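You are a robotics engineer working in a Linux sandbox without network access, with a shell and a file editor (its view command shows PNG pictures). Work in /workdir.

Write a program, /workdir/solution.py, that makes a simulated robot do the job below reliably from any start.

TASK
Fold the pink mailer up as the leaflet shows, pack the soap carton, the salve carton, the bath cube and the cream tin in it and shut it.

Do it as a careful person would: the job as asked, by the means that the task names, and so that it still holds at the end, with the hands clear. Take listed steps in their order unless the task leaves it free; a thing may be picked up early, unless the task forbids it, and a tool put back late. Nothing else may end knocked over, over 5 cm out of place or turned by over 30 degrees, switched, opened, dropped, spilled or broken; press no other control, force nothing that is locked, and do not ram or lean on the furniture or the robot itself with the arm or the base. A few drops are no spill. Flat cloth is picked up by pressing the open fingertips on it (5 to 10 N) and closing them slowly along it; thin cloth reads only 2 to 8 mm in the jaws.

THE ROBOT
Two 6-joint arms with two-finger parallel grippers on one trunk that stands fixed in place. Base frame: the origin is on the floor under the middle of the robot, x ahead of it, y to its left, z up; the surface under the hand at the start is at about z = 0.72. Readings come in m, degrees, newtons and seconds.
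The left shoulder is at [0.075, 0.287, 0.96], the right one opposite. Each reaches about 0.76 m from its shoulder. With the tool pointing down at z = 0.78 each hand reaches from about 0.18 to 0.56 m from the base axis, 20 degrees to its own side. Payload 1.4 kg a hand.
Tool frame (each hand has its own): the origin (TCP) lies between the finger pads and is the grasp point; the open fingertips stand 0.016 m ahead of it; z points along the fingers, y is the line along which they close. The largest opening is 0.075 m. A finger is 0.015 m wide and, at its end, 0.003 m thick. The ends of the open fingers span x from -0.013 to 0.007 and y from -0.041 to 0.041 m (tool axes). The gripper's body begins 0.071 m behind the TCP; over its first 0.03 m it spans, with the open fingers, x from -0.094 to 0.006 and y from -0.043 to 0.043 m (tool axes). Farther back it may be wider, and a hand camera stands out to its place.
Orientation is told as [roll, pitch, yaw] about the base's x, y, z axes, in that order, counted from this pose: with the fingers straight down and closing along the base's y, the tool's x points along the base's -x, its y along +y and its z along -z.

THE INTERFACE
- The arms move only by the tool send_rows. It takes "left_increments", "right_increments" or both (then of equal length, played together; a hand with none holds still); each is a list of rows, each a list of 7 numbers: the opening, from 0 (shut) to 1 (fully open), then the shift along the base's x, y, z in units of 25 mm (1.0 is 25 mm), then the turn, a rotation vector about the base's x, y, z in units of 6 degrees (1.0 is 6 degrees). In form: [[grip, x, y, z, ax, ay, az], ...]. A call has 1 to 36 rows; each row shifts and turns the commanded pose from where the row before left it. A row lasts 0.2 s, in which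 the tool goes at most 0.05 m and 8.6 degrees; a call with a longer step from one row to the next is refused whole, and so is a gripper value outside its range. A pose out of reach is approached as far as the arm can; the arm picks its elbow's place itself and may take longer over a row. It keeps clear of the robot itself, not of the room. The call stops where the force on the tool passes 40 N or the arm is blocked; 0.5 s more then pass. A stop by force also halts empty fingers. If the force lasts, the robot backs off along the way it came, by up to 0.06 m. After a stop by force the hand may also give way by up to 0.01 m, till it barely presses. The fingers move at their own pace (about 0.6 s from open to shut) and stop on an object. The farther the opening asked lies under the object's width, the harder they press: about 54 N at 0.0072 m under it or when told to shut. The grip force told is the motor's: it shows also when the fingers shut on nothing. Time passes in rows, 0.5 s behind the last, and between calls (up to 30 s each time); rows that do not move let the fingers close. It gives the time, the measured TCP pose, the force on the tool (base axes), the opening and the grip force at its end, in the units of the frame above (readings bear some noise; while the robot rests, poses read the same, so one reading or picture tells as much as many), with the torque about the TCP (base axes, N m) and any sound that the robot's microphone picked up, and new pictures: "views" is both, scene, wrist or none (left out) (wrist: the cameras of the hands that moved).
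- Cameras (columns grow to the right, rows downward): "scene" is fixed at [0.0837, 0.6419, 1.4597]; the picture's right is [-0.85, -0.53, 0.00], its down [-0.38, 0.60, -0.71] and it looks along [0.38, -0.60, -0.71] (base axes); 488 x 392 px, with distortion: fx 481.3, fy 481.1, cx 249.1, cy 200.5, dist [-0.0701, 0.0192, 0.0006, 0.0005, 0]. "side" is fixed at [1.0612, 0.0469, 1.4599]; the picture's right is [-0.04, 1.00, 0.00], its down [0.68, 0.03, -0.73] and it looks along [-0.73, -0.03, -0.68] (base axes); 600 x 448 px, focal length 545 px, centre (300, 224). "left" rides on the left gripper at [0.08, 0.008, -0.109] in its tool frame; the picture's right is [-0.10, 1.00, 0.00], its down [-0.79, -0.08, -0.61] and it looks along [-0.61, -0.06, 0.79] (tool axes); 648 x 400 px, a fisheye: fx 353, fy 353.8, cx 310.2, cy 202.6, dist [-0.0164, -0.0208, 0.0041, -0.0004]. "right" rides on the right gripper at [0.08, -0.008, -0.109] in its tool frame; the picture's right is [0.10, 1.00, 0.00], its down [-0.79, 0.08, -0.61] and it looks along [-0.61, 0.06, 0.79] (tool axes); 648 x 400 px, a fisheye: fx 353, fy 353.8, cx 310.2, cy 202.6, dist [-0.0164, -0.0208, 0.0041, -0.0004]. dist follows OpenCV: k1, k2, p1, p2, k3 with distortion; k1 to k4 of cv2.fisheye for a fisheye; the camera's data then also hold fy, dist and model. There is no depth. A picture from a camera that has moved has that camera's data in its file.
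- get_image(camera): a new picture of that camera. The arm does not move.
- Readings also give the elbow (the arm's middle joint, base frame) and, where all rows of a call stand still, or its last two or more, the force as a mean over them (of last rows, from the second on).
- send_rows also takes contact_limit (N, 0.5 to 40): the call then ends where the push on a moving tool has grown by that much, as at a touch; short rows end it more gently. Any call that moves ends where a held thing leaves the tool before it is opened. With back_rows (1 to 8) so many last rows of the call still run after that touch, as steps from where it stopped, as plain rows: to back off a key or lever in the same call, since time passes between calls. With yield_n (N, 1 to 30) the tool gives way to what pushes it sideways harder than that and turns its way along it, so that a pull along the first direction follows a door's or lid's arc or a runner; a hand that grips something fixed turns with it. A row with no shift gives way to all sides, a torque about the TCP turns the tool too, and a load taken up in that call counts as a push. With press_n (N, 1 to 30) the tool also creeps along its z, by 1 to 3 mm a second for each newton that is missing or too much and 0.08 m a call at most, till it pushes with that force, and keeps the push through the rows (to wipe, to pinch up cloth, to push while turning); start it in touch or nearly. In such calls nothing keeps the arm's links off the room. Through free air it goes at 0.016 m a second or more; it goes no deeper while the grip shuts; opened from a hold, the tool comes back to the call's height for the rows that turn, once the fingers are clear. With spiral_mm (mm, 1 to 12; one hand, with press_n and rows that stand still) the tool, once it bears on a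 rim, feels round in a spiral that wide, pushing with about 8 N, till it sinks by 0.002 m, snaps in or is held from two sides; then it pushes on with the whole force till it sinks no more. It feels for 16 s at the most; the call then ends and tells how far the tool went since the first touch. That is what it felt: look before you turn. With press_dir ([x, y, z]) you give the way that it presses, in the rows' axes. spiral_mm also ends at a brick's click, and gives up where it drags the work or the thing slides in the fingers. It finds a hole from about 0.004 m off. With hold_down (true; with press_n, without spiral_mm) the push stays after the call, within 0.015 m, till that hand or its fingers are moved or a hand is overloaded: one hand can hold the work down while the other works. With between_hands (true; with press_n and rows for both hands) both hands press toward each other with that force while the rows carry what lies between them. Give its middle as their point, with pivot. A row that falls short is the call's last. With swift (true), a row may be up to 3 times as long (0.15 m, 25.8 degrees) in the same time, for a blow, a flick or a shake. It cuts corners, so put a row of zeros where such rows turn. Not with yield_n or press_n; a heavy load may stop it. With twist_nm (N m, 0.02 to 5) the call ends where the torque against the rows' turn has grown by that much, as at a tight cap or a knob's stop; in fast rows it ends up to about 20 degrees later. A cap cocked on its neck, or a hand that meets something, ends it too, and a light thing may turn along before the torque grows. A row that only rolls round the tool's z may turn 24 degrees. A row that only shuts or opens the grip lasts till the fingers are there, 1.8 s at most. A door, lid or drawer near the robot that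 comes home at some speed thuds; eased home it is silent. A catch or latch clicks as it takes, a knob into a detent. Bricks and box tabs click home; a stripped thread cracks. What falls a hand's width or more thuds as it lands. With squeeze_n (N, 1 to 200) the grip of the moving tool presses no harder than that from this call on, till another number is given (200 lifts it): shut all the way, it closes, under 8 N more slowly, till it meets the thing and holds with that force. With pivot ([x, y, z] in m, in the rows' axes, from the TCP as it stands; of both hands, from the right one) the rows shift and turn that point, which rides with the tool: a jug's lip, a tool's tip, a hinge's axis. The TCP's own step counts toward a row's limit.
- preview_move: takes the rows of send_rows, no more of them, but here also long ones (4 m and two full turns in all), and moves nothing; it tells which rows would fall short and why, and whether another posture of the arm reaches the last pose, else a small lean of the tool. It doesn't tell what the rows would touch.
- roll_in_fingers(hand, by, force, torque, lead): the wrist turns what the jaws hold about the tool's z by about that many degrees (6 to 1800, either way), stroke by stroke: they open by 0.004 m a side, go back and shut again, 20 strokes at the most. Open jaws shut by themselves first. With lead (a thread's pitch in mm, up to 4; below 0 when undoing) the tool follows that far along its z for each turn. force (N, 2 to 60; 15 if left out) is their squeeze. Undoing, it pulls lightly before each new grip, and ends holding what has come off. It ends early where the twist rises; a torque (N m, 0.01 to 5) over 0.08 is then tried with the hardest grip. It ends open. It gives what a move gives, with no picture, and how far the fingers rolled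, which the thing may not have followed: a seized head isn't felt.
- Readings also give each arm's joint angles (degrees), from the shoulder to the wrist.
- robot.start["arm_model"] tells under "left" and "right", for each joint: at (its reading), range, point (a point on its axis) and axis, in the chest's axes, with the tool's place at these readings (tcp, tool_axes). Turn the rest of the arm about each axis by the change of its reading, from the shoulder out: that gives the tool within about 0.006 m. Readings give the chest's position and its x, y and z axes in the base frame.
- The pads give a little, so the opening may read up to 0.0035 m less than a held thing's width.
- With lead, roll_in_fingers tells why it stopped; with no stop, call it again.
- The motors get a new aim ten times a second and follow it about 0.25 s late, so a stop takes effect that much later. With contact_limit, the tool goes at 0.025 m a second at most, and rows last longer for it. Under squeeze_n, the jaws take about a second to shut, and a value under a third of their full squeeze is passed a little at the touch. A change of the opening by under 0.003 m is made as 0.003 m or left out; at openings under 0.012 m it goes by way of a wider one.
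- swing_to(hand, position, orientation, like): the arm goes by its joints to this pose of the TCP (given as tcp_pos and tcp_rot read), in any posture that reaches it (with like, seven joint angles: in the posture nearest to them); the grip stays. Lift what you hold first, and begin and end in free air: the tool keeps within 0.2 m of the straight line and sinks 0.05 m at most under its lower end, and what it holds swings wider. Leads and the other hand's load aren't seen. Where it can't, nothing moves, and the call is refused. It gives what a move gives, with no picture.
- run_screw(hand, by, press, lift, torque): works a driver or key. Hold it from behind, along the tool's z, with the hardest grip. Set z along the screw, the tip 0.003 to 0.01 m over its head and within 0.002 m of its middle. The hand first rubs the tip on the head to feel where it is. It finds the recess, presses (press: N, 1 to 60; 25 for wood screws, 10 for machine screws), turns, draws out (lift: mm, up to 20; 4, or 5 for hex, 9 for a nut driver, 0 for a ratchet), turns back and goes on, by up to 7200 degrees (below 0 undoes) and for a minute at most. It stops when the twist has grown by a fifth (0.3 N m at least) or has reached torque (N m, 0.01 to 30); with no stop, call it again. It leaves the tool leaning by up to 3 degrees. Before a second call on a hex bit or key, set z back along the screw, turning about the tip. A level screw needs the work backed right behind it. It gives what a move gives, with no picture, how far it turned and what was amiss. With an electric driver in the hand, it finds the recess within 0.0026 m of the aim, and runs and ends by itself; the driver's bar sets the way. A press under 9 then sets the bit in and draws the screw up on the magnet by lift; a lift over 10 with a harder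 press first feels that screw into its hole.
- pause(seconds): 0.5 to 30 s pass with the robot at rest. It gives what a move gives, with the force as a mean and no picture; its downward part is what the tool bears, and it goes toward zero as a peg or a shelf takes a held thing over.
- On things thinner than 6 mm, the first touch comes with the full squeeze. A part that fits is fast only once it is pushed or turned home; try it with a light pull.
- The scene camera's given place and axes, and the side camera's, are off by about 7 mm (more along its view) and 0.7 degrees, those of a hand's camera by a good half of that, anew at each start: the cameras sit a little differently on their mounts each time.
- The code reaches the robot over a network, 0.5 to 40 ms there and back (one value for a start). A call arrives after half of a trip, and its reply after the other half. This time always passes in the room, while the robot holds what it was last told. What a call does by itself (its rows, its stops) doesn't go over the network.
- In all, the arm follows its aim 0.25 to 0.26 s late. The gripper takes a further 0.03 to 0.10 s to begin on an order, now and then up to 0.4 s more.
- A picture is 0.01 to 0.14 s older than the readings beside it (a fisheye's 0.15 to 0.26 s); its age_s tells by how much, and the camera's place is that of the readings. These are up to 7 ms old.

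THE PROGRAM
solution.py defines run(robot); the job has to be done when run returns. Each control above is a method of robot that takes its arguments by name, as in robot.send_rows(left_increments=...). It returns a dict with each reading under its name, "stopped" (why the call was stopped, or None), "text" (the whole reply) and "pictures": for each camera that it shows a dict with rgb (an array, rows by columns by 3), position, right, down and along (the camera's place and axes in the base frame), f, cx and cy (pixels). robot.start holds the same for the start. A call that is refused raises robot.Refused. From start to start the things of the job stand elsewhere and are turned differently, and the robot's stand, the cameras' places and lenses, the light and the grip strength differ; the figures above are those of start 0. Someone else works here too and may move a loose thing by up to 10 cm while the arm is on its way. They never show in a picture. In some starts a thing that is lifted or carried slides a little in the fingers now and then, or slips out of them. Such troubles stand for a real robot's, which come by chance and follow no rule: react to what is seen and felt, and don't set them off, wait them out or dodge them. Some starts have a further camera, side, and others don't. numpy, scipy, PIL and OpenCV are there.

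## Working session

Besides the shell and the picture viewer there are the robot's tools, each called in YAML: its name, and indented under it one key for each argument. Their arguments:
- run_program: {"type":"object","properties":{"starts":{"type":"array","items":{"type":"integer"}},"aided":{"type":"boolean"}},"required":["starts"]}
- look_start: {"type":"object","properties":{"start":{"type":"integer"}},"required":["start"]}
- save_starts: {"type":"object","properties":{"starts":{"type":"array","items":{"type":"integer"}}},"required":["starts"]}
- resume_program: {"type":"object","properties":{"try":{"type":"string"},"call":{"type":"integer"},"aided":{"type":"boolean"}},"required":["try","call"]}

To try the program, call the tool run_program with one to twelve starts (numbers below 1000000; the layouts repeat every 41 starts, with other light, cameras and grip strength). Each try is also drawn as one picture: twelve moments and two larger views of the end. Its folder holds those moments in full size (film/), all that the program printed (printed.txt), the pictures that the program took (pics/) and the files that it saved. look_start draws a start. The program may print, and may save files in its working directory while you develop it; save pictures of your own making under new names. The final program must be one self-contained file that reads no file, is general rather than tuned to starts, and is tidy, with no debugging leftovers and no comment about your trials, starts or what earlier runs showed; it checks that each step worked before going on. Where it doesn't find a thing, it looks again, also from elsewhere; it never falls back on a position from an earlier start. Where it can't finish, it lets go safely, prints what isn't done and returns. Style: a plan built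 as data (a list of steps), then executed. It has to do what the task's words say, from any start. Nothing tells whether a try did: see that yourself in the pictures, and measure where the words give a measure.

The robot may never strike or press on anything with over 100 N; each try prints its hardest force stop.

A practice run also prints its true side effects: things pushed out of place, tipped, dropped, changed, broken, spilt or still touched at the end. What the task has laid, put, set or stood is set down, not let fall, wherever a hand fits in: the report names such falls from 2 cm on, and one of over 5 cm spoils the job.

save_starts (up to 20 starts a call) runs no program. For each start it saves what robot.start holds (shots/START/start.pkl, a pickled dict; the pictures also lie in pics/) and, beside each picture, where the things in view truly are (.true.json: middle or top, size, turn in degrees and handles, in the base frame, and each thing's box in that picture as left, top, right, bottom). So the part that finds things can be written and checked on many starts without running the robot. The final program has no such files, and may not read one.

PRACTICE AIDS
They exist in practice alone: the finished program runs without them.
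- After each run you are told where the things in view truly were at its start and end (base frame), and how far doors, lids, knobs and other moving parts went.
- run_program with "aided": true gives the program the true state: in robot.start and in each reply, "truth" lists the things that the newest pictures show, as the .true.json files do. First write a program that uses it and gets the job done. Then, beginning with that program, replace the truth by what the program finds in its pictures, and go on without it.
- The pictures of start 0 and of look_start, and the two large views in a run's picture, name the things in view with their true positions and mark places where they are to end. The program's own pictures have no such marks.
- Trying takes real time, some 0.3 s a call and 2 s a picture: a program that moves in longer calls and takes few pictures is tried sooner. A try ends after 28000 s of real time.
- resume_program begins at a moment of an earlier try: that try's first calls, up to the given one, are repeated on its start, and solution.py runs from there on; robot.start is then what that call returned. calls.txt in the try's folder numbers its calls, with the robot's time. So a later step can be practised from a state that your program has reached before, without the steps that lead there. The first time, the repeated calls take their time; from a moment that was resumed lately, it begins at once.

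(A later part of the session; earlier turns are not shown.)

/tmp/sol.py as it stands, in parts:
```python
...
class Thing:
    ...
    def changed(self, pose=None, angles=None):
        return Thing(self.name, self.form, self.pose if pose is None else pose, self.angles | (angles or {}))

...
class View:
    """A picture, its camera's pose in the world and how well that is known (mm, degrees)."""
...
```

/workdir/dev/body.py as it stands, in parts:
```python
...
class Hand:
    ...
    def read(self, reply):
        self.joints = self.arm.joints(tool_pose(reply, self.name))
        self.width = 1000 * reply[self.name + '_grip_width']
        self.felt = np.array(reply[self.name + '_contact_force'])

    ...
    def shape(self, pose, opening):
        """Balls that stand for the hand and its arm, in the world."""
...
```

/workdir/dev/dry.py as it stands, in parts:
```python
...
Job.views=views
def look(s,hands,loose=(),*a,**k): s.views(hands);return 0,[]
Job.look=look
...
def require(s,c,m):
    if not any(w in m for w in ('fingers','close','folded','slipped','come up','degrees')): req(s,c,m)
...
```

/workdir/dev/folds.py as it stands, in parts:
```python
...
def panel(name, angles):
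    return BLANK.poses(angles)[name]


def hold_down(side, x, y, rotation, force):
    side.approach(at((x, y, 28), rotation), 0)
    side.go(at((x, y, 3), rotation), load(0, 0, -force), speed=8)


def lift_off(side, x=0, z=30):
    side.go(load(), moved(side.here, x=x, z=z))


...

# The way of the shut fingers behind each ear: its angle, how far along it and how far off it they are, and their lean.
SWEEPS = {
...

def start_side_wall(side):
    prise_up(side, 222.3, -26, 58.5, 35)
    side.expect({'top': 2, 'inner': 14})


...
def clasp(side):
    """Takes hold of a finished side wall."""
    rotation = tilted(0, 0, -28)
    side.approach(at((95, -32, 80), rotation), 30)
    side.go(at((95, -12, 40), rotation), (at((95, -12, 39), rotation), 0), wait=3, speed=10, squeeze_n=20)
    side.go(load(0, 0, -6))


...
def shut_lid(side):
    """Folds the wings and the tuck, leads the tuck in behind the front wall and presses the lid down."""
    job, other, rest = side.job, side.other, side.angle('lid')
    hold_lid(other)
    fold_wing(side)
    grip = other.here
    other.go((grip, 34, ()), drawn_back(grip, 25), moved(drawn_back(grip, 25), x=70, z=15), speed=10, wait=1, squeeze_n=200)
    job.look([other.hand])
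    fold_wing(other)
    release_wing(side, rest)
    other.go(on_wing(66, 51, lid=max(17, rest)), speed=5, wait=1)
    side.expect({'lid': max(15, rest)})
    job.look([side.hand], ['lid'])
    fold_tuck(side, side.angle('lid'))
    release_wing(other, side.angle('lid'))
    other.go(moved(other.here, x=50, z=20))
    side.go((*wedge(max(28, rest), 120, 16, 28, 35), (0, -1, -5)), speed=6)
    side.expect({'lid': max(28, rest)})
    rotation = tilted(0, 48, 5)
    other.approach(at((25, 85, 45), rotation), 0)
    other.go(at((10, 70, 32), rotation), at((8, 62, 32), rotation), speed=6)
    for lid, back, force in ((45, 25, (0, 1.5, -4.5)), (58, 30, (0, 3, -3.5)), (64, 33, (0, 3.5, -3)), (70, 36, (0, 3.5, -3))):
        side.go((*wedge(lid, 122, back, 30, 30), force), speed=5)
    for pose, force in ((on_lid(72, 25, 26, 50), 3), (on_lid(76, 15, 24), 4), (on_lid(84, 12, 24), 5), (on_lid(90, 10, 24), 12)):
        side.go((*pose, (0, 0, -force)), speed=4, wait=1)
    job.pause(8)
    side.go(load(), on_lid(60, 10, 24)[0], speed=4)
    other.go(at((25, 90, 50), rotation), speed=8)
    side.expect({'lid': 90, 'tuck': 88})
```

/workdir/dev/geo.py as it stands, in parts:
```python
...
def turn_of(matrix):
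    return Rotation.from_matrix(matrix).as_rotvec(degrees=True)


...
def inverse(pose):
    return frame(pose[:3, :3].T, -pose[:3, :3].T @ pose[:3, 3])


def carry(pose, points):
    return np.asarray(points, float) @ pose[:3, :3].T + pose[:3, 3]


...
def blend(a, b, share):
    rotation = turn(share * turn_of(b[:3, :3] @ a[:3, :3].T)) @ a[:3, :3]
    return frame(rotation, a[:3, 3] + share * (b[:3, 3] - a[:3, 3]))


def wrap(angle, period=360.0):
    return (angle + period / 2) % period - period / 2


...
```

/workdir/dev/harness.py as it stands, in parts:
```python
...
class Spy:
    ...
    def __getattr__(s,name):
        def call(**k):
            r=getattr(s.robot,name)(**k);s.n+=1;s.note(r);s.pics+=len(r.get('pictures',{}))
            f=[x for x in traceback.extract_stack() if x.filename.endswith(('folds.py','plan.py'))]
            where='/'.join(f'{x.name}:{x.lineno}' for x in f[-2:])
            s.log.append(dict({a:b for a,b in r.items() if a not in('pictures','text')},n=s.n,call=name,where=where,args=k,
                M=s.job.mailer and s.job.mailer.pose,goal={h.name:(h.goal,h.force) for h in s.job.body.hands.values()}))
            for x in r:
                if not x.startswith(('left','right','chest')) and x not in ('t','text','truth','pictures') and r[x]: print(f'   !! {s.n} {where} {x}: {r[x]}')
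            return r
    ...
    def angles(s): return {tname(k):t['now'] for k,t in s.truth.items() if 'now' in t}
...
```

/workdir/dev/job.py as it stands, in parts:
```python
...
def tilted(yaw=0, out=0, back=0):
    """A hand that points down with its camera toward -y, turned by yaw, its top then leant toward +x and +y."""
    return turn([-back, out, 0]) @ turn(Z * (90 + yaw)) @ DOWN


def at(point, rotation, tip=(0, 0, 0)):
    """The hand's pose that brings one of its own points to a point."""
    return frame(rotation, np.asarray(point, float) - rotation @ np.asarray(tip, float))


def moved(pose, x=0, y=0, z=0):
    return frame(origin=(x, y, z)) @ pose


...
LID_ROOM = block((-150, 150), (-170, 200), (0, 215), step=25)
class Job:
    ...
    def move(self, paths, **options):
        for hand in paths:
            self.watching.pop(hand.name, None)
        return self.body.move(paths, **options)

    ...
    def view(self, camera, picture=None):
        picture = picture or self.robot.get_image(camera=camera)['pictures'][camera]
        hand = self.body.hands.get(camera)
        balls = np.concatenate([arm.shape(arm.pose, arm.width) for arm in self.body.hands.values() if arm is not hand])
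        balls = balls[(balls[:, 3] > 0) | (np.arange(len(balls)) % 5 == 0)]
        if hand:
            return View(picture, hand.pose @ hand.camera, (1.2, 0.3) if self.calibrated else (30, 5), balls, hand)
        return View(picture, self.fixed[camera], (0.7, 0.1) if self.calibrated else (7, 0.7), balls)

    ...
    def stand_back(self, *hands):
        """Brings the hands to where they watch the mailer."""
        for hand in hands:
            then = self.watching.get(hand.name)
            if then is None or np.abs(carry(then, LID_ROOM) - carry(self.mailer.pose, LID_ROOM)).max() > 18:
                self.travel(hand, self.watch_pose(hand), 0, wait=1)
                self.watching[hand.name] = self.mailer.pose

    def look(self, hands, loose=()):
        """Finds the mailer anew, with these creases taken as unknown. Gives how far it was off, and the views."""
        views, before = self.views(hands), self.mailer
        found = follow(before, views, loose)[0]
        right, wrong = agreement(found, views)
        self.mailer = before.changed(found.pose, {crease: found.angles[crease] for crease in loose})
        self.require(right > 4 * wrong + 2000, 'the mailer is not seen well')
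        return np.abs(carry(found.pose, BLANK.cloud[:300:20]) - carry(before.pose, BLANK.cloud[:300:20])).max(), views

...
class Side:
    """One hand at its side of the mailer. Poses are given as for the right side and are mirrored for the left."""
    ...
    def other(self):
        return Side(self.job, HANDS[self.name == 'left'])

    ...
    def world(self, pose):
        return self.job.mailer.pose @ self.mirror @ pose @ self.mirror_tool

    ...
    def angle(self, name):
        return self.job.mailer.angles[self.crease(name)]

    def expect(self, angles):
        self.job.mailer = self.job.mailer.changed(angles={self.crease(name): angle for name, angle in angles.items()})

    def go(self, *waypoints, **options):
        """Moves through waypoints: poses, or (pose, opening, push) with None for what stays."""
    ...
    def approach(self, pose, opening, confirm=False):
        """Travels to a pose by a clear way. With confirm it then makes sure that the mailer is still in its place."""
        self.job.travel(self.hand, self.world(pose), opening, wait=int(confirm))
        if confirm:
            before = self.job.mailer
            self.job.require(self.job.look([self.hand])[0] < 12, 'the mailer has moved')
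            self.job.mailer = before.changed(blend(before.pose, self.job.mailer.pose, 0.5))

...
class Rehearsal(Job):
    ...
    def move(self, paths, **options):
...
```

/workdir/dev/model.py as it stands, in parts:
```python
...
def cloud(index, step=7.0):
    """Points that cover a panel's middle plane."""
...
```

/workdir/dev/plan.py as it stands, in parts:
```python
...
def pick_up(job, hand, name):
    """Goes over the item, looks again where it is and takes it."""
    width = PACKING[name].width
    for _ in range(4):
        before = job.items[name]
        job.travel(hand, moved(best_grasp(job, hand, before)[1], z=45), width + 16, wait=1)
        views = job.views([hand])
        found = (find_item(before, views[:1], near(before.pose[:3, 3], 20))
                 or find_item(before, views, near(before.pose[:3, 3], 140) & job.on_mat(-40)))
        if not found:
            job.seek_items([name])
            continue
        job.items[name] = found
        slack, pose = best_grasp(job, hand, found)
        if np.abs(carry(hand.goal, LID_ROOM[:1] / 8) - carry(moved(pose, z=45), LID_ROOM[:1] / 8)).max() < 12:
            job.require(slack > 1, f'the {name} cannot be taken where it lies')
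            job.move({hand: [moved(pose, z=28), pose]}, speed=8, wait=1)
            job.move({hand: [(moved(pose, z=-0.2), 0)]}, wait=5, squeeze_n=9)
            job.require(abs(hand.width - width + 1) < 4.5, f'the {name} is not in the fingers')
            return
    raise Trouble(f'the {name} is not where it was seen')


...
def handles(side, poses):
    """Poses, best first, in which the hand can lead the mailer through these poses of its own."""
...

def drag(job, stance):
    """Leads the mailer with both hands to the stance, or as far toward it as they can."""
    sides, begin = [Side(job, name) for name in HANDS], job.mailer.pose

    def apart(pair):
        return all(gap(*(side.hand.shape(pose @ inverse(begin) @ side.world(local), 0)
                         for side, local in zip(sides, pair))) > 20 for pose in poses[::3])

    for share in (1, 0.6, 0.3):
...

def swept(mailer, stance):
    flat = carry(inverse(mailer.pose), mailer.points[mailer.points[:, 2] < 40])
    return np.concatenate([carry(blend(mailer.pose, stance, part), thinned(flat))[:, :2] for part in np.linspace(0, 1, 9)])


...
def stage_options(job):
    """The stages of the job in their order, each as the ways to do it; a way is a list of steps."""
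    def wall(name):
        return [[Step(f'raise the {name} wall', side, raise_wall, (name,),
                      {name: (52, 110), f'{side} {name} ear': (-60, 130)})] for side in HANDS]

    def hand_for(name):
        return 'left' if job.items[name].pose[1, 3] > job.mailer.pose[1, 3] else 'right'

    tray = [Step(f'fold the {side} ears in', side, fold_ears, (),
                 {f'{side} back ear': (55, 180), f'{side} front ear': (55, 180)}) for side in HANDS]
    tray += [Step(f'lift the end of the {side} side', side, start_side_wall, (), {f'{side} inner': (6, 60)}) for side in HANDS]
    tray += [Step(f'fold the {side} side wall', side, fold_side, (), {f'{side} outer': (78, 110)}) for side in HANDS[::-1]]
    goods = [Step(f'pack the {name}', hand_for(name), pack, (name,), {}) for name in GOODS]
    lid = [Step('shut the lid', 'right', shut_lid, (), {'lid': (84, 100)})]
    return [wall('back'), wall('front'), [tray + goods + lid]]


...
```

```bash
cd /workdir/dev; python3 - <<'E'
s=open('folds.py').read()
a=s.index("# The way of the shut fingers behind each ear");b=s.index("def start_side_wall")
s=s[:a]+'''# The way of the shut fingers behind each ear: its angle; how far along it, up it and off it they are; their lean.
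SWEEPS = {
    'back': ((0, 66, 28, 20, 0, 55, -5), (0, 35, 28, 20, 0, 55, -5), (25, 33, 26, 13, 0, 50, -20),
             (50, 35, 22, 6, 0, 45, -27), (90, 41, 17, 4, 0, 32, -38), (125, 42, 16, 5, 0, 25, -42),
             (160, 42, 16, 5, 0, 10, -45)),
    'front': ((0, 66, 26, 22, -45, 32, -20), (0, 34, 26, 22, -45, 32, -20), (45, 38, 22, 6, -30, 36, -25),
              (90, 42, 16, 4, -10, 38, -20), (125, 42, 16, 6, 0, 35, -15), (160, 42, 16, 7, 0, 28, -6)),
}


def fold_ears(side):
    """Sweeps both ears of one side far in, so that they spring back to a right angle."""
    hold_down(side.other, 140, 0, tilted(60, 20, -10), 14)
    for wall, sweep in SWEEPS.items():
        s, ear, way = (1 if wall == 'back' else -1), wall + ' ear', []
        if wall == 'front' or side.angle(ear) < 40:
            for fold, along, height, off, *lean in sweep:
                pose = panel('right ' + ear, {wall: side.angle(wall), 'right ' + ear: fold})
                way.append((at(carry(pose, (95 + along, s * (54 + height), -off)), tilted(*lean)), 0,
                            pose[:3, 2] * 0.8 * (fold > 30)))
            side.approach(way[0][0], 0, confirm=wall == 'back')
            side.go(*way[1:], speed=8, wait=1)
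            side.go((way[-2][0], 0, ()), way[-3][0], moved(way[-3][0], x=25), moved(way[-3][0], x=50, z=25), speed=12)
            side.expect({ear: 82})
    lift_off(side.other)


'''+s[b:]
s=s.replace("""    rotation = tilted(0, 48, 5)
    other.approach(at((25, 85, 45), rotation), 0)
    other.go(at((10, 70, 32), rotation), at((8, 62, 32), rotation), speed=6)""","""    rotation = tilted(0, 54, 5)
    other.approach(at((45, 78, 42), rotation), 0)
    other.go(at((14, 70, 32), rotation), at((12, 62, 32), rotation), speed=6)""")
s=s.replace("other.go(at((25, 90, 50), rotation), speed=8)","other.go(at((20, 72, 34), rotation), at((45, 78, 42), rotation), speed=8)")
open('folds.py','w').write(s)

s=open('plan.py').read()
a=s.index("def drag(job");b=s.index("def swept(")
s=s[:a]+'''def lead(job, goal):
    """Moves the hands that bear on the mailer as if they took it along to the goal, with the pull that this needs."""
    paths, begin = {}, job.mailer.pose
    for hand in job.body.hands.values():
        way = [blend(begin, goal, part) @ inverse(begin) @ hand.goal for part in np.linspace(0, 1, 7)]
        pulls = [np.r_[(b - a)[:2, 3] * 2.6 / max(0.7, np.linalg.norm((b - a)[:2, 3])), -7, 0, 0, 0] for a, b in zip(way, way[1:])]
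        paths[hand] = [(None, None, pulls[0])] + [(pose, None, pull) for pose, pull in zip(way[1:], pulls)]
    job.move(paths, speed=9, wait=1)
    job.mailer = job.mailer.changed(blend(begin, goal, 0.9))


def drag(job, stance):
    """Leads the mailer with both hands to the stance, or as far toward it as they can."""
    sides, begin = [Side(job, name) for name in HANDS], job.mailer.pose

    def apart(pair):
        return all(gap(*(side.hand.shape(pose @ inverse(begin) @ side.world(local), 0)
                         for side, local in zip(sides, pair))) > 20 for pose in poses)

    for share in (1, 0.6, 0.3):
        goal = blend(begin, stance, share)
        poses = [blend(begin, goal, part) for part in (0, 0.55, 1.1)]
        pair = next(filter(apart, itertools.product(*(handles(side, poses)[:12] for side in sides))), None)
        if pair:
            break
    job.require(pair, 'the mailer cannot be moved to where it is needed')
    for side, local in zip(sides, pair):
        if side.angle('outer') > 70:
            clasp(side)
        else:
            side.approach(moved(local, z=28), 0, confirm=side is sides[1])
    down = np.r_[-7 * Z, 0, 0, 0]
    job.move({side.hand: [side.world(local), (None, None, down)] for side, local in zip(sides, pair)}, speed=9)
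    with contextlib.suppress(Trouble):
        for _ in range(4):
            lead(job, goal)
            job.look([side.hand for side in sides])
            if offset(job.mailer.pose, goal) < 5:
                break
    job.move({side.hand: [(moved(side.hand.goal, *(side.hand.pose - side.hand.goal)[:2, 3]), None, down)] for side in sides})
    for side in sides:
        (unclasp if side.angle('outer') > 70 else lift_off)(side)


'''+s[b:]
s=s.replace("(55, 180), f'{side} front ear': (55, 180)","(40, 180), f'{side} front ear': (40, 180)")
s=s.replace("{name: (52, 110), f'{side} {name} ear': (-60, 130)})","{name: (52, 110), f'{side} {name} ear': (-60, 130), f'{side} wing': (-90, 180)})")
s=s.replace("if np.abs(carry(hand.goal, LID_ROOM[:1] / 8) - carry(moved(pose, z=45), LID_ROOM[:1] / 8)).max() < 12:","if offset(hand.goal, moved(pose, z=45), 30) < 14:")
open('plan.py','w').write(s)

s=open('geo.py').read()
s=s.replace('''def wrap(''','''def offset(a, b, radius=100):
    """How far apart two poses are, at that distance from their origins."""
    return np.linalg.norm((a - b)[:3, 3]) + radius * np.radians(np.linalg.norm(turn_of(a[:3, :3] @ b[:3, :3].T)))


def wrap(''')
open('geo.py','w').write(s)

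s=open('job.py').read()
s=s.replace("""            return View(picture, hand.pose @ hand.camera, (1.2, 0.3) if self.calibrated else (30, 5), balls, hand)
""","""            doubt = np.array([1.2, 0.3]) * (1 + np.linalg.norm(hand.force[:3]) / 4) if self.calibrated else (30, 5)
            return View(picture, hand.pose @ hand.camera, doubt, balls, hand)
""")
s=s.replace("np.abs(carry(then, LID_ROOM) - carry(self.mailer.pose, LID_ROOM)).max() > 18","offset(then, self.mailer.pose, 200) > 20")
s=s.replace("""        self.mailer = before.changed(found.pose, {crease: found.angles[crease] for crease in loose})
""","""        creeping = [crease for crease in ('front', 'back', 'lid') if before.angles[crease] > 8]
        self.mailer = before.changed(found.pose, {crease: found.angles[crease] for crease in (*loose, *creeping)})
""")
s=s.replace("return np.abs(carry(found.pose, BLANK.cloud[:300:20]) - carry(before.pose, BLANK.cloud[:300:20])).max(), views","return offset(found.pose, before.pose), views")
s=s.replace("""            self.job.mailer = before.changed(blend(before.pose, self.job.mailer.pose, 0.5))""","""            self.job.mailer = self.job.mailer.changed(blend(before.pose, self.job.mailer.pose, 0.5))""")
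open('job.py','w').write(s)
E
sed -i 's/^def look(s,hands,loose=(),\*a,\*\*k): s.views(hands);return 0,\[\]/def look(s,hands,loose=(),*a,**k): s.views(hands);return 0,[]/' dry.py
export OMP_NUM_THREADS=1 OPENBLAS_NUM_THREADS=1; (python3 dry.py 9 13  > /tmp/a.txt 2>&1 &) ; python3 dry.py 24 12; sleep 5; cat /tmp/a.txt
```

```text
24 [267.  30. -66.] 200.0 [314.   8. -79.]l [ 390. -113.  -67.]r [418. -20. -92.]l 0 Asa D 1 Acr D 2 D 3 4 5 6 7 8 9 10 11 12 | t 779 n 268 p 175 cpu 45
12 [ 452.  -45. -134.] 350.0 [ 394.  -50. -118.]r [ 382.  105. -115.]l [424. -20. -92.]l 0 D Asa 1 Aso Aba D 2 D 3 4 5 6 7 8 9 10 11 12 | t 795 n 276 p 178 cpu 38
9 [476.  50. -71.] 350.0 [386.  50. -70.]l [ 384.   93. -116.]l [424. -20. -92.]l 0 D 1 D 2 Asa D Acr 3 4 5 6 7 8 9 10 11 12 | t 774 n 268 p 175 cpu 46
```

run_program:
  starts: [3,5,9,12,13,24]
  aided: true

```text
start 3: the program ran to its end; ended at 965 s after 483 calls; force stops 0; side effects: none; picture: runs/088_start3/film.png
truly, at the start (base frame, m): pink mailer middle [0.449, 0.122, 0.721], turned -95.0 degrees; soap carton middle [0.391, 0.396, 0.73], turned -108.0 degrees; pink mailer inside top [0.453, 0.121, 0.723], turned -95.0 degrees; salve carton middle [0.347, -0.232, 0.73], turned -91.0 degrees; bath cube middle [0.456, 0.406, 0.731], turned -93.0 degrees; cream tin middle [0.476, -0.248, 0.729], turned -112.0 degrees; pink mailer right front ear middle [0.356, 0.011, 0.721], turned to -0.0 degrees (shut 90.0, open 0.0); pink mailer right inner wall middle [0.431, -0.069, 0.721], turned to 0.0 degrees (shut 90.0, open 0.0); pink mailer right wall top middle [0.434, -0.037, 0.721], turned to 0.0 degrees (shut 90.0, open 0.0); pink mailer right outer wall middle [0.437, -0.005, 0.721],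 turned to -0.0 degrees (shut 90.0, open 0.0); pink mailer right back ear middle [0.519, -0.004, 0.721], turned to 0.0 degrees (shut 90.0, open 0.0); pink mailer front wall middle [0.367, 0.13, 0.721], turned to 0.0 degrees (shut 90.0, open 0.0); pink mailer back wall middle [0.532, 0.114, 0.721], turned to -0.0 degrees (shut 90.0, open 0.0); pink mailer right lid wing middle [0.603, -0.002, 0.721], turned to 0.0 degrees (shut 90.0, open 0.0); pink mailer left front ear middle [0.379, 0.248, 0.721], turned to -0.0 degrees (shut 90.0, open 0.0); pink mailer lid middle [0.613, 0.106, 0.721], turned to -0.0 degrees (shut 90.0, open 0.0)
truly, at the end (base frame, m): pink mailer middle [0.421, 0.062, 0.721], turned -98.0 degrees; soap carton middle [0.353, 0.423, 0.73], turned -108.0 degrees; pink mailer inside top [0.425, 0.061, 0.723], turned -98.0 degrees; salve carton middle [0.352, -0.366, 0.73], turned -121.0 degrees; bath cube middle [0.456, 0.406, 0.731], turned -93.0 degrees; cream tin middle [0.512, -0.354, 0.729], turned -110.0 degrees; pink mailer right lid wing middle [0.482, -0.056, 0.83], turned to 0.6 degrees (shut 90.0, open 0.0); pink mailer right inner wall middle [0.4, -0.087, 0.76], turned to 72.8 degrees (shut 90.0, open 0.0); pink mailer right back ear middle [0.444, -0.041, 0.753], turned to 79.5 degrees (shut 90.0, open 0.0); pink mailer right wall top middle [0.399, -0.095, 0.732], turned to 31.9 degrees (shut 90.0, open 0.0); pink mailer tuck flap middle [0.514, 0.049, 0.905], turned to -0.0 degrees (shut 90.0, open 0.0); pink mailer right outer wall middle [0.404, -0.064, 0.725], turned to 7.8 degrees (shut 90.0, open 0.0); pink mailer left front ear middle [0.393, 0.165, 0.755], turned to 81.7 degrees (shut 90.0, open 0.0); pink mailer right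 front ear middle [0.348, -0.047, 0.75], turned to 16.0 degrees (shut 90.0, open 0.0); pink mailer left inner wall middle [0.447, 0.251, 0.728], turned to 13.3 degrees (shut 90.0, open 0.0); pink mailer lid middle [0.497, 0.051, 0.83], turned to -0.8 degrees (shut 90.0, open 0.0)
truly, parts that move: pink mailer right front ear turns from 90 (shut) to 0 (open) degrees: -0 at the start, -14.9 to 164.4 on the way, 16 at the end; pink mailer right inner wall turns from 90 (shut) to 0 (open) degrees: 0 at the start, 0 to 134.1 on the way, 72.8 at the end; pink mailer right wall top turns from 90 (shut) to 0 (open) degrees: 0 at the start, -0.4 to 60 on the way, 31.9 at the end; pink mailer right outer wall turns from 90 (shut) to 0 (open) degrees: -0 at the start, -0.1 to 90.5 on the way, 7.8 at the end; pink mailer right back ear turns from 90 (shut) to 0 (open) degrees: 0 at the start, -1.2 to 155.4 on the way, 79.5 at the end; pink mailer front wall turns from 90 (shut) to 0 (open) degrees: 0 at the start, 0 to 139.7 on the way, 70 at the end; pink mailer back wall turns from 90 (shut) to 0 (open) degrees: -0 at the start, -0 to 137.5 on the way, 78.4 at the end; pink mailer right lid wing turns from 90 (shut) to 0 (open) degrees: 0 at the start, -1.5 to 0.6 on the way, 0.6 at the end
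fold the right side wall: the right outer is at 32 degrees
fold the right side wall: the right outer is at 50 degrees
fold the right side wall: the right outer is at 13 degrees
fold the right side wall: the right outer is at 3 degrees
STOPPED could not fold the right side wall
end [6] call 483 t 964 real 1580 cpu 90 pics 217

start 5: the program ran to its end; ended at 853 s after 422 calls; force stops 0; side effects: none; picture: runs/088_start5/film.png
truly, at the start (base frame, m): pink mailer middle [0.445, 0.012, 0.721], turned -55.0 degrees; soap carton middle [0.414, 0.303, 0.73], turned -86.0 degrees; pink mailer inside top [0.448, 0.014, 0.723], turned -55.0 degrees; salve carton middle [0.397, -0.268, 0.73], turned -78.0 degrees; bath cube middle [0.497, 0.337, 0.731], turned -71.0 degrees; cream tin middle [0.521, -0.277, 0.729], turned -77.0 degrees; pink mailer left wall top middle [0.352, 0.142, 0.721], turned to 0.0 degrees (shut 90.0, open 0.0); pink mailer left inner wall middle [0.334, 0.168, 0.721], turned to 0.0 degrees (shut 90.0, open 0.0); pink mailer left outer wall middle [0.371, 0.116, 0.721], turned to -0.0 degrees (shut 90.0, open 0.0); pink mailer front wall middle [0.377, -0.036, 0.721], turned to 0.0 degrees (shut 90.0, open 0.0); pink mailer left back ear middle [0.443, 0.156, 0.721], turned to 0.0 degrees (shut 90.0, open 0.0); pink mailer left front ear middle [0.31, 0.061, 0.721], turned to -0.0 degrees (shut 90.0, open 0.0); pink mailer right front ear middle [0.447, -0.132, 0.721], turned to -0.0 degrees (shut 90.0, open 0.0); pink mailer left lid wing middle [0.517, 0.195, 0.721], turned to 0.0 degrees (shut 90.0, open 0.0); pink mailer back wall middle [0.513, 0.06, 0.721], turned to -0.0 degrees (shut 90.0, open 0.0);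 pink mailer right outer wall middle [0.519, -0.092, 0.721], turned to -0.0 degrees (shut 90.0, open 0.0)
truly, at the end (base frame, m): pink mailer middle [0.431, 0.03, 0.721], turned -99.0 degrees; soap carton middle [0.408, 0.371, 0.73], turned -56.0 degrees; pink mailer inside top [0.435, 0.029, 0.723], turned -99.0 degrees; salve carton middle [0.444, -0.437, 0.73], turned -78.0 degrees; bath cube middle [0.497, 0.337, 0.731], turned -71.0 degrees; cream tin middle [0.531, -0.361, 0.729], turned -77.0 degrees; pink mailer right lid wing middle [0.495, -0.089, 0.829], turned to 0.3 degrees (shut 90.0, open 0.0); pink mailer right inner wall middle [0.41, -0.113, 0.766], turned to 73.7 degrees (shut 90.0, open 0.0); pink mailer left lid wing middle [0.527, 0.125, 0.829], turned to 0.0 degrees (shut 90.0, open 0.0); pink mailer right wall top middle [0.408, -0.125, 0.739], turned to 32.1 degrees (shut 90.0, open 0.0); pink mailer right back ear middle [0.454, -0.073, 0.754], turned to 80.5 degrees (shut 90.0, open 0.0); pink mailer left inner wall middle [0.46, 0.219, 0.728], turned to 13.7 degrees (shut 90.0, open 0.0); pink mailer right outer wall middle [0.413, -0.095, 0.729], turned to 14.7 degrees (shut 90.0, open 0.0); pink mailer left wall top middle [0.455, 0.188, 0.722], turned to -0.2 degrees (shut 90.0, open 0.0); pink mailer tuck flap middle [0.53, 0.015, 0.904], turned to -0.0 degrees (shut 90.0, open 0.0); pink mailer right front ear middle [0.382, -0.062, 0.752], turned to 82.0 degrees (shut 90.0, open 0.0)
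truly, parts that move: pink mailer left wall top turns from 90 (shut) to 0 (open) degrees: 0 at the start, -0.2 to 0.3 on the way, -0.2 at the end; pink mailer left inner wall turns from 90 (shut) to 0 (open) degrees: 0 at the start, 0 to 37.6 on the way, 13.7 at the end; pink mailer left outer wall turns from 90 (shut) to 0 (open) degrees: -0 at the start, -0.2 to 0.8 on the way, 0 at the end; pink mailer front wall turns from 90 (shut) to 0 (open) degrees: 0 at the start, 0 to 139.1 on the way, 81.6 at the end; pink mailer left back ear turns from 90 (shut) to 0 (open) degrees: 0 at the start, -28.5 to 157.8 on the way, 79.6 at the end; pink mailer left front ear turns from 90 (shut) to 0 (open) degrees: -0 at the start, -1.2 to 160.5 on the way, 80.3 at the end; pink mailer right front ear turns from 90 (shut) to 0 (open) degrees: -0 at the start, -34.9 to 159.2 on the way, 82 at the end; pink mailer left lid wing turns from 90 (shut) to 0 (open) degrees: 0 at the start, 0 to 0.1 on the way, 0 at the end
fold the right side wall: the right outer is at 40 degrees
fold the right side wall: the right outer is at 51 degrees
fold the right side wall: the right outer is at 14 degrees
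fold the right side wall: the side has not come up
STOPPED could not fold the right side wall
end [6] call 422 t 853 real 1377 cpu 78 pics 184

start 9: the program ran to its end; ended at 801 s after 386 calls; force stops 0; side effects: none; picture: runs/088_start9/film.png
truly, at the start (base frame, m): pink mailer middle [0.476, 0.05, 0.721], turned -71.0 degrees; soap carton middle [0.402, 0.414, 0.73], turned -78.0 degrees; pink mailer inside top [0.48, 0.052, 0.723], turned -71.0 degrees; salve carton middle [0.422, -0.249, 0.73], turned -111.0 degrees; bath cube middle [0.515, 0.401, 0.731], turned -109.0 degrees; cream tin middle [0.53, -0.235, 0.729], turned -97.0 degrees; pink mailer left front ear middle [0.36, 0.135, 0.721], turned to -0.0 degrees (shut 90.0, open 0.0); pink mailer left inner wall middle [0.412, 0.231, 0.721], turned to 0.0 degrees (shut 90.0, open 0.0); pink mailer left wall top middle [0.423, 0.201, 0.721], turned to 0.0 degrees (shut 90.0, open 0.0); pink mailer left outer wall middle [0.434, 0.17, 0.721], turned to -0.0 degrees (shut 90.0, open 0.0); pink mailer right front ear middle [0.439, -0.089, 0.721], turned to -0.0 degrees (shut 90.0, open 0.0); pink mailer front wall middle [0.398, 0.023, 0.721], turned to 0.0 degrees (shut 90.0, open 0.0); pink mailer left back ear middle [0.514, 0.189, 0.721], turned to 0.0 degrees (shut 90.0, open 0.0); pink mailer right outer wall middle [0.519, -0.07, 0.721], turned to -0.0 degrees (shut 90.0, open 0.0); pink mailer right wall top middle [0.529, -0.101, 0.721], turned to 0.0 degrees (shut 90.0, open 0.0); pink mailer right inner wall middle [0.54, -0.131, 0.721], turned to 0.0 degrees (shut 90.0, open 0.0)
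truly, at the end (base frame, m): pink mailer middle [0.406, -0.056, 0.721], turned -97.0 degrees; soap carton middle [0.402, 0.414, 0.73], turned -78.0 degrees; pink mailer inside top [0.41, -0.056, 0.723], turned -97.0 degrees; salve carton middle [0.464, -0.396, 0.73], turned -111.0 degrees; bath cube middle [0.515, 0.401, 0.731], turned -109.0 degrees; cream tin middle [0.581, -0.203, 0.729], turned -66.0 degrees; pink mailer left lid wing middle [0.507, 0.041, 0.827], turned to -0.0 degrees (shut 90.0, open 0.0); pink mailer left back ear middle [0.459, 0.041, 0.755], turned to 72.4 degrees (shut 90.0, open 0.0); pink mailer left front ear middle [0.379, 0.048, 0.754], turned to 77.6 degrees (shut 90.0, open 0.0); pink mailer left inner wall middle [0.429, 0.134, 0.727], turned to 12.0 degrees (shut 90.0, open 0.0); pink mailer tuck flap middle [0.518, -0.069, 0.9], turned to -0.0 degrees (shut 90.0, open 0.0); pink mailer left wall top middle [0.425, 0.103, 0.722], turned to -1.0 degrees (shut 90.0, open 0.0); pink mailer left outer wall middle [0.421, 0.071, 0.722], turned to 0.1 degrees (shut 90.0, open 0.0); pink mailer lid middle [0.494, -0.066, 0.826], turned to -0.5 degrees (shut 90.0, open 0.0); pink mailer right front ear middle [0.356, -0.145, 0.755], turned to 90.1 degrees (shut 90.0, open 0.0); pink mailer right lid wing middle [0.481, -0.174, 0.827], turned to 0.0 degrees (shut 90.0, open 0.0)
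truly, parts that move: pink mailer left front ear turns from 90 (shut) to 0 (open) degrees: -0 at the start, -1.2 to 159.2 on the way, 77.6 at the end; pink mailer left inner wall turns from 90 (shut) to 0 (open) degrees: 0 at the start, 0 to 38.4 on the way, 12 at the end; pink mailer left wall top turns from 90 (shut) to 0 (open) degrees: 0 at the start, -1.3 to 0.3 on the way, -1 at the end; pink mailer left outer wall turns from 90 (shut) to 0 (open) degrees: -0 at the start, -0.1 to 0.9 on the way, 0.1 at the end; pink mailer right front ear turns from 90 (shut) to 0 (open) degrees: -0 at the start, -34.9 to 161.3 on the way, 90.1 at the end; pink mailer front wall turns from 90 (shut) to 0 (open) degrees: 0 at the start, 0 to 139.1 on the way, 74 at the end; pink mailer left back ear turns from 90 (shut) to 0 (open) degrees: 0 at the start, -28.6 to 156.4 on the way, 72.4 at the end; pink mailer right outer wall turns from 90 (shut) to 0 (open) degrees: -0 at the start, -9.8 to 90.1 on the way, 0.9 at the end
fold the right side wall: the right outer is at 51 degrees
fold the right side wall: a move was stopped: stopped in row 16 (right hand): the held thing left the tool; the commanded pose is now the measured one
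fold the right side wall: a move was stopped: None
fold the right side wall: no clear way for the left hand to [430.  46.  80.]
STOPPED could not fold the right side wall
end [6] call 386 t 801 real 1239 cpu 66 pics 163

start 12: the program ran to its end; ended at 855 s after 436 calls; force stops 0; side effects: none; picture: runs/088_start12/film.png
truly, at the start (base frame, m): pink mailer middle [0.452, -0.045, 0.721], turned -134.0 degrees; soap carton middle [0.397, 0.222, 0.73], turned -66.0 degrees; pink mailer inside top [0.455, -0.048, 0.723], turned -134.0 degrees; salve carton middle [0.431, -0.346, 0.73], turned -79.0 degrees; bath cube middle [0.496, 0.255, 0.731], turned -84.0 degrees; cream tin middle [0.515, -0.387, 0.729], turned -104.0 degrees; pink mailer front wall middle [0.392, 0.012, 0.721], turned to 0.0 degrees (shut 90.0, open 0.0); pink mailer right inner wall middle [0.319, -0.184, 0.721], turned to 0.0 degrees (shut 90.0, open 0.0); pink mailer right wall top middle [0.341, -0.161, 0.721], turned to 0.0 degrees (shut 90.0, open 0.0); pink mailer right outer wall middle [0.363, -0.137, 0.721], turned to -0.0 degrees (shut 90.0, open 0.0); pink mailer right back ear middle [0.429, -0.187, 0.721], turned to 0.0 degrees (shut 90.0, open 0.0); pink mailer left front ear middle [0.475, 0.097, 0.721], turned to -0.0 degrees (shut 90.0, open 0.0); pink mailer right front ear middle [0.311, -0.074, 0.721], turned to -0.0 degrees (shut 90.0, open 0.0); pink mailer right lid wing middle [0.496, -0.238, 0.721], turned to 0.0 degrees (shut 90.0, open 0.0); pink mailer left outer wall middle [0.54, 0.047, 0.721], turned to -0.0 degrees (shut 90.0, open 0.0); pink mailer back wall middle [0.512, -0.103, 0.721], turned to -0.0 degrees (shut 90.0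, open 0.0)
truly, at the end (base frame, m): pink mailer middle [0.436, -0.026, 0.721], turned -95.0 degrees; soap carton middle [0.55, 0.349, 0.73], turned -66.0 degrees; pink mailer inside top [0.44, -0.026, 0.723], turned -95.0 degrees; salve carton middle [0.418, -0.392, 0.73], turned -78.0 degrees; bath cube middle [0.627, 0.298, 0.731], turned 6.0 degrees; cream tin middle [0.515, -0.387, 0.729], turned -104.0 degrees; pink mailer right lid wing middle [0.514, -0.142, 0.827], turned to 0.0 degrees (shut 90.0, open 0.0); pink mailer left lid wing middle [0.534, 0.074, 0.827], turned to 0.0 degrees (shut 90.0, open 0.0); pink mailer right back ear middle [0.467, -0.124, 0.755], turned to 90.0 degrees (shut 90.0, open 0.0); pink mailer left inner wall middle [0.454, 0.164, 0.728], turned to 13.7 degrees (shut 90.0, open 0.0); pink mailer right wall top middle [0.422, -0.179, 0.73], turned to 117.0 degrees (shut 90.0, open 0.0); pink mailer right inner wall middle [0.425, -0.149, 0.731], turned to 61.7 degrees (shut 90.0, open 0.0); pink mailer right outer wall middle [0.425, -0.152, 0.724], turned to 5.9 degrees (shut 90.0, open 0.0); pink mailer left wall top middle [0.451, 0.134, 0.722], turned to -0.5 degrees (shut 90.0, open 0.0); pink mailer right front ear middle [0.393, -0.113, 0.752], turned to 99.3 degrees (shut 90.0, open 0.0); pink mailer left back ear middle [0.486, 0.071, 0.755], turned to 75.8 degrees (shut 90.0, open 0.0)
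truly, parts that move: pink mailer front wall turns from 90 (shut) to 0 (open) degrees: 0 at the start, -0.2 to 138.9 on the way, 81.5 at the end; pink mailer right inner wall turns from 90 (shut) to 0 (open) degrees: 0 at the start, -47 to 114.3 on the way, 61.7 at the end; pink mailer right wall top turns from 90 (shut) to 0 (open) degrees: 0 at the start, -0.5 to 163.4 on the way, 117 at the end; pink mailer right outer wall turns from 90 (shut) to 0 (open) degrees: -0 at the start, -0.1 to 90.3 on the way, 5.9 at the end; pink mailer right back ear turns from 90 (shut) to 0 (open) degrees: 0 at the start, -29.3 to 154.7 on the way, 90 at the end; pink mailer left front ear turns from 90 (shut) to 0 (open) degrees: -0 at the start, -34.6 to 156.9 on the way, 80.5 at the end; pink mailer right front ear turns from 90 (shut) to 0 (open) degrees: -0 at the start, -1.2 to 162.4 on the way, 99.3 at the end; pink mailer right lid wing turns from 90 (shut) to 0 (open) degrees: 0 at the start, 0 to 0 on the way, 0 at the end
fold the right side wall: the right outer is at 51 degrees
fold the right side wall: the right outer is at 5 degrees
fold the right side wall: the side has not come up
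fold the right side wall: the side has not come up
STOPPED could not fold the right side wall
end [6] call 436 t 855 real 1354 cpu 74 pics 195

start 13: the program ran to its end; ended at 942 s after 483 calls; force stops 0; side effects: none; picture: runs/088_start13/film.png
truly, at the start (base frame, m): pink mailer middle [0.468, 0.018, 0.721], turned -120.0 degrees; soap carton middle [0.482, 0.367, 0.73], turned -86.0 degrees; pink mailer inside top [0.471, 0.016, 0.723], turned -120.0 degrees; salve carton middle [0.476, -0.241, 0.73], turned -54.0 degrees; bath cube middle [0.547, 0.392, 0.731], turned -83.0 degrees; cream tin middle [0.554, -0.264, 0.729], turned -85.0 degrees; pink mailer right front ear middle [0.337, -0.043, 0.721], turned to -0.0 degrees (shut 90.0, open 0.0); pink mailer right inner wall middle [0.371, -0.147, 0.721], turned to 0.0 degrees (shut 90.0, open 0.0); pink mailer right wall top middle [0.387, -0.12, 0.721], turned to 0.0 degrees (shut 90.0, open 0.0); pink mailer right outer wall middle [0.403, -0.092, 0.721], turned to -0.0 degrees (shut 90.0, open 0.0); pink mailer front wall middle [0.397, 0.06, 0.721], turned to 0.0 degrees (shut 90.0, open 0.0); pink mailer right back ear middle [0.478, -0.125, 0.721], turned to 0.0 degrees (shut 90.0, open 0.0); pink mailer back wall middle [0.54, -0.024, 0.721], turned to -0.0 degrees (shut 90.0, open 0.0); pink mailer left front ear middle [0.458, 0.162, 0.721], turned to -0.0 degrees (shut 90.0, open 0.0); pink mailer right lid wing middle [0.555, -0.159, 0.721], turned to 0.0 degrees (shut 90.0, open 0.0); pink mailer left outer wall middle [0.533, 0.128, 0.721], turned to -0.0 degrees (shut 90.0, open 0.0)
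truly, at the end (base frame, m): pink mailer middle [0.4, -0.066, 0.722], turned -94.0 degrees; soap carton middle [0.445, 0.389, 0.73], turned -86.0 degrees; pink mailer inside top [0.404, -0.067, 0.723], turned -94.0 degrees; salve carton middle [0.594, -0.361, 0.73], turned -54.0 degrees; bath cube middle [0.547, 0.392, 0.731], turned -83.0 degrees; cream tin middle [0.518, -0.42, 0.729], turned -84.0 degrees; pink mailer right lid wing middle [0.484, -0.181, 0.826], turned to 0.0 degrees (shut 90.0, open 0.0); pink mailer right back ear middle [0.434, -0.168, 0.755], turned to 79.4 degrees (shut 90.0, open 0.0); pink mailer right wall top middle [0.388, -0.218, 0.736], turned to 129.8 degrees (shut 90.0, open 0.0); pink mailer right inner wall middle [0.391, -0.188, 0.731], turned to 51.2 degrees (shut 90.0, open 0.0); pink mailer right outer wall middle [0.39, -0.193, 0.728], turned to 12.2 degrees (shut 90.0, open 0.0); pink mailer right front ear middle [0.347, -0.166, 0.756], turned to 68.3 degrees (shut 90.0, open 0.0); pink mailer left lid wing middle [0.499, 0.035, 0.826], turned to 0.1 degrees (shut 90.0, open 0.0); pink mailer tuck flap middle [0.518, -0.075, 0.898], turned to 0.0 degrees (shut 90.0, open 0.0); pink mailer lid middle [0.491, -0.073, 0.825], turned to -0.6 degrees (shut 90.0, open 0.0); pink mailer left inner wall middle [0.413, 0.124, 0.728], turned to 14.2 degrees (shut 90.0, open 0.0)
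truly, parts that move: pink mailer right front ear turns from 90 (shut) to 0 (open) degrees: -0 at the start, -35.4 to 157.9 on the way, 68.3 at the end; pink mailer right inner wall turns from 90 (shut) to 0 (open) degrees: 0 at the start, 0 to 126 on the way, 51.2 at the end; pink mailer right wall top turns from 90 (shut) to 0 (open) degrees: 0 at the start, -0.4 to 131.9 on the way, 129.8 at the end; pink mailer right outer wall turns from 90 (shut) to 0 (open) degrees: -0 at the start, -0.1 to 90.6 on the way, 12.2 at the end; pink mailer front wall turns from 90 (shut) to 0 (open) degrees: 0 at the start, 0 to 139.3 on the way, 66.1 at the end; pink mailer right back ear turns from 90 (shut) to 0 (open) degrees: 0 at the start, -1.2 to 156 on the way, 79.4 at the end; pink mailer back wall turns from 90 (shut) to 0 (open) degrees: -0 at the start, -0 to 137.7 on the way, 70.2 at the end; pink mailer left front ear turns from 90 (shut) to 0 (open) degrees: -0 at the start, -1.2 to 160.2 on the way, 81.8 at the end
fold the right side wall: the right outer is at 49 degrees
fold the right side wall: a move was stopped: stopped in row 32 (right hand): the held thing left the tool; the commanded pose is now the measured one
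fold the right side wall: the right outer is at 10 degrees
fold the right side wall: the right outer is at -2 degrees
STOPPED could not fold the right side wall
end [6] call 483 t 942 real 1445 cpu 83 pics 216

start 24: the program ran to its end; ended at 37 s after 36 calls; force stops 0; side effects: none; picture: runs/088_start24/film.png
truly, at the start (base frame, m): pink mailer middle [0.267, 0.03, 0.721], turned -66.0 degrees; soap carton middle [0.255, 0.352, 0.73], turned -65.0 degrees; pink mailer inside top [0.27, 0.032, 0.723], turned -66.0 degrees; salve carton middle [0.257, -0.205, 0.73], turned -112.0 degrees; bath cube middle [0.343, 0.391, 0.731], turned -112.0 degrees; cream tin middle [0.37, -0.261, 0.729], turned -101.0 degrees; pink mailer left lid wing middle [0.372, 0.196, 0.721], turned to 0.0 degrees (shut 90.0, open 0.0); pink mailer left back ear middle [0.292, 0.172, 0.721], turned to 0.0 degrees (shut 90.0, open 0.0); pink mailer lid middle [0.416, 0.098, 0.721], turned to -0.0 degrees (shut 90.0, open 0.0); pink mailer left outer wall middle [0.214, 0.146, 0.721], turned to -0.0 degrees (shut 90.0, open 0.0); pink mailer back wall middle [0.342, 0.064, 0.721], turned to -0.0 degrees (shut 90.0, open 0.0); pink mailer left wall top middle [0.201, 0.176, 0.721], turned to 0.0 degrees (shut 90.0, open 0.0); pink mailer left inner wall middle [0.188, 0.204, 0.721], turned to 0.0 degrees (shut 90.0, open 0.0); pink mailer right front ear middle [0.241, -0.112, 0.721], turned to -0.0 degrees (shut 90.0, open 0.0); pink mailer right outer wall middle [0.319, -0.086, 0.721], turned to -0.0 degrees (shut 90.0, open 0.0); pink mailer tuck flap middle [0.487, 0.13, 0.721], turned to -0.0 degrees (shut 90.0, open 0.0)
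truly, at the end (base frame, m): pink mailer middle [0.267, 0.03, 0.721], turned -66.0 degrees; soap carton middle [0.255, 0.352, 0.73], turned -65.0 degrees; pink mailer inside top [0.27, 0.032, 0.723], turned -66.0 degrees; salve carton middle [0.257, -0.205, 0.73], turned -112.0 degrees; bath cube middle [0.343, 0.391, 0.731], turned -112.0 degrees; cream tin middle [0.37, -0.261, 0.729], turned -101.0 degrees; pink mailer left lid wing middle [0.372, 0.196, 0.721], turned to 0.0 degrees (shut 90.0, open 0.0); pink mailer left back ear middle [0.292, 0.172, 0.721], turned to 0.0 degrees (shut 90.0, open 0.0); pink mailer lid middle [0.416, 0.098, 0.721], turned to -0.0 degrees (shut 90.0, open 0.0); pink mailer left outer wall middle [0.214, 0.146, 0.721], turned to -0.0 degrees (shut 90.0, open 0.0); pink mailer back wall middle [0.342, 0.064, 0.721], turned to -0.0 degrees (shut 90.0, open 0.0); pink mailer left wall top middle [0.201, 0.176, 0.721], turned to 0.0 degrees (shut 90.0, open 0.0); pink mailer left inner wall middle [0.188, 0.204, 0.721], turned to 0.0 degrees (shut 90.0, open 0.0); pink mailer tuck flap middle [0.487, 0.13, 0.721], turned to -0.0 degrees (shut 90.0, open 0.0); pink mailer left front ear middle [0.143, 0.104, 0.721], turned to -0.0 degrees (shut 90.0, open 0.0); pink mailer right lid wing middle [0.462, -0.001, 0.721], turned to 0.0 degrees (shut 90.0, open 0.0)
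truly, parts that move: pink mailer left lid wing turns from 90 (shut) to 0 (open) degrees: 0 at the start, 0 to 0 on the way, 0 at the end; pink mailer left back ear turns from 90 (shut) to 0 (open) degrees: 0 at the start, 0 to 0 on the way, 0 at the end; pink mailer lid turns from 90 (shut) to 0 (open) degrees: -0 at the start, -0 to -0 on the way, -0 at the end; pink mailer left outer wall turns from 90 (shut) to 0 (open) degrees: -0 at the start, -0 to -0 on the way, -0 at the end; pink mailer back wall turns from 90 (shut) to 0 (open) degrees: -0 at the start, -0 to -0 on the way, -0 at the end; pink mailer left wall top turns from 90 (shut) to 0 (open) degrees: 0 at the start, 0 to 0 on the way, 0 at the end; pink mailer left inner wall turns from 90 (shut) to 0 (open) degrees: 0 at the start, 0 to 0 on the way, 0 at the end; pink mailer right front ear turns from 90 (shut) to 0 (open) degrees: -0 at the start, -0 to -0 on the way, -0 at the end
look round: a move was stopped: None
look round: a move was stopped: None
look round: a move was stopped: None
look round: a move was stopped: None
STOPPED could not find the mailer and the goods
end [0] call 36 t 37 real 44 cpu 5 pics 16
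```

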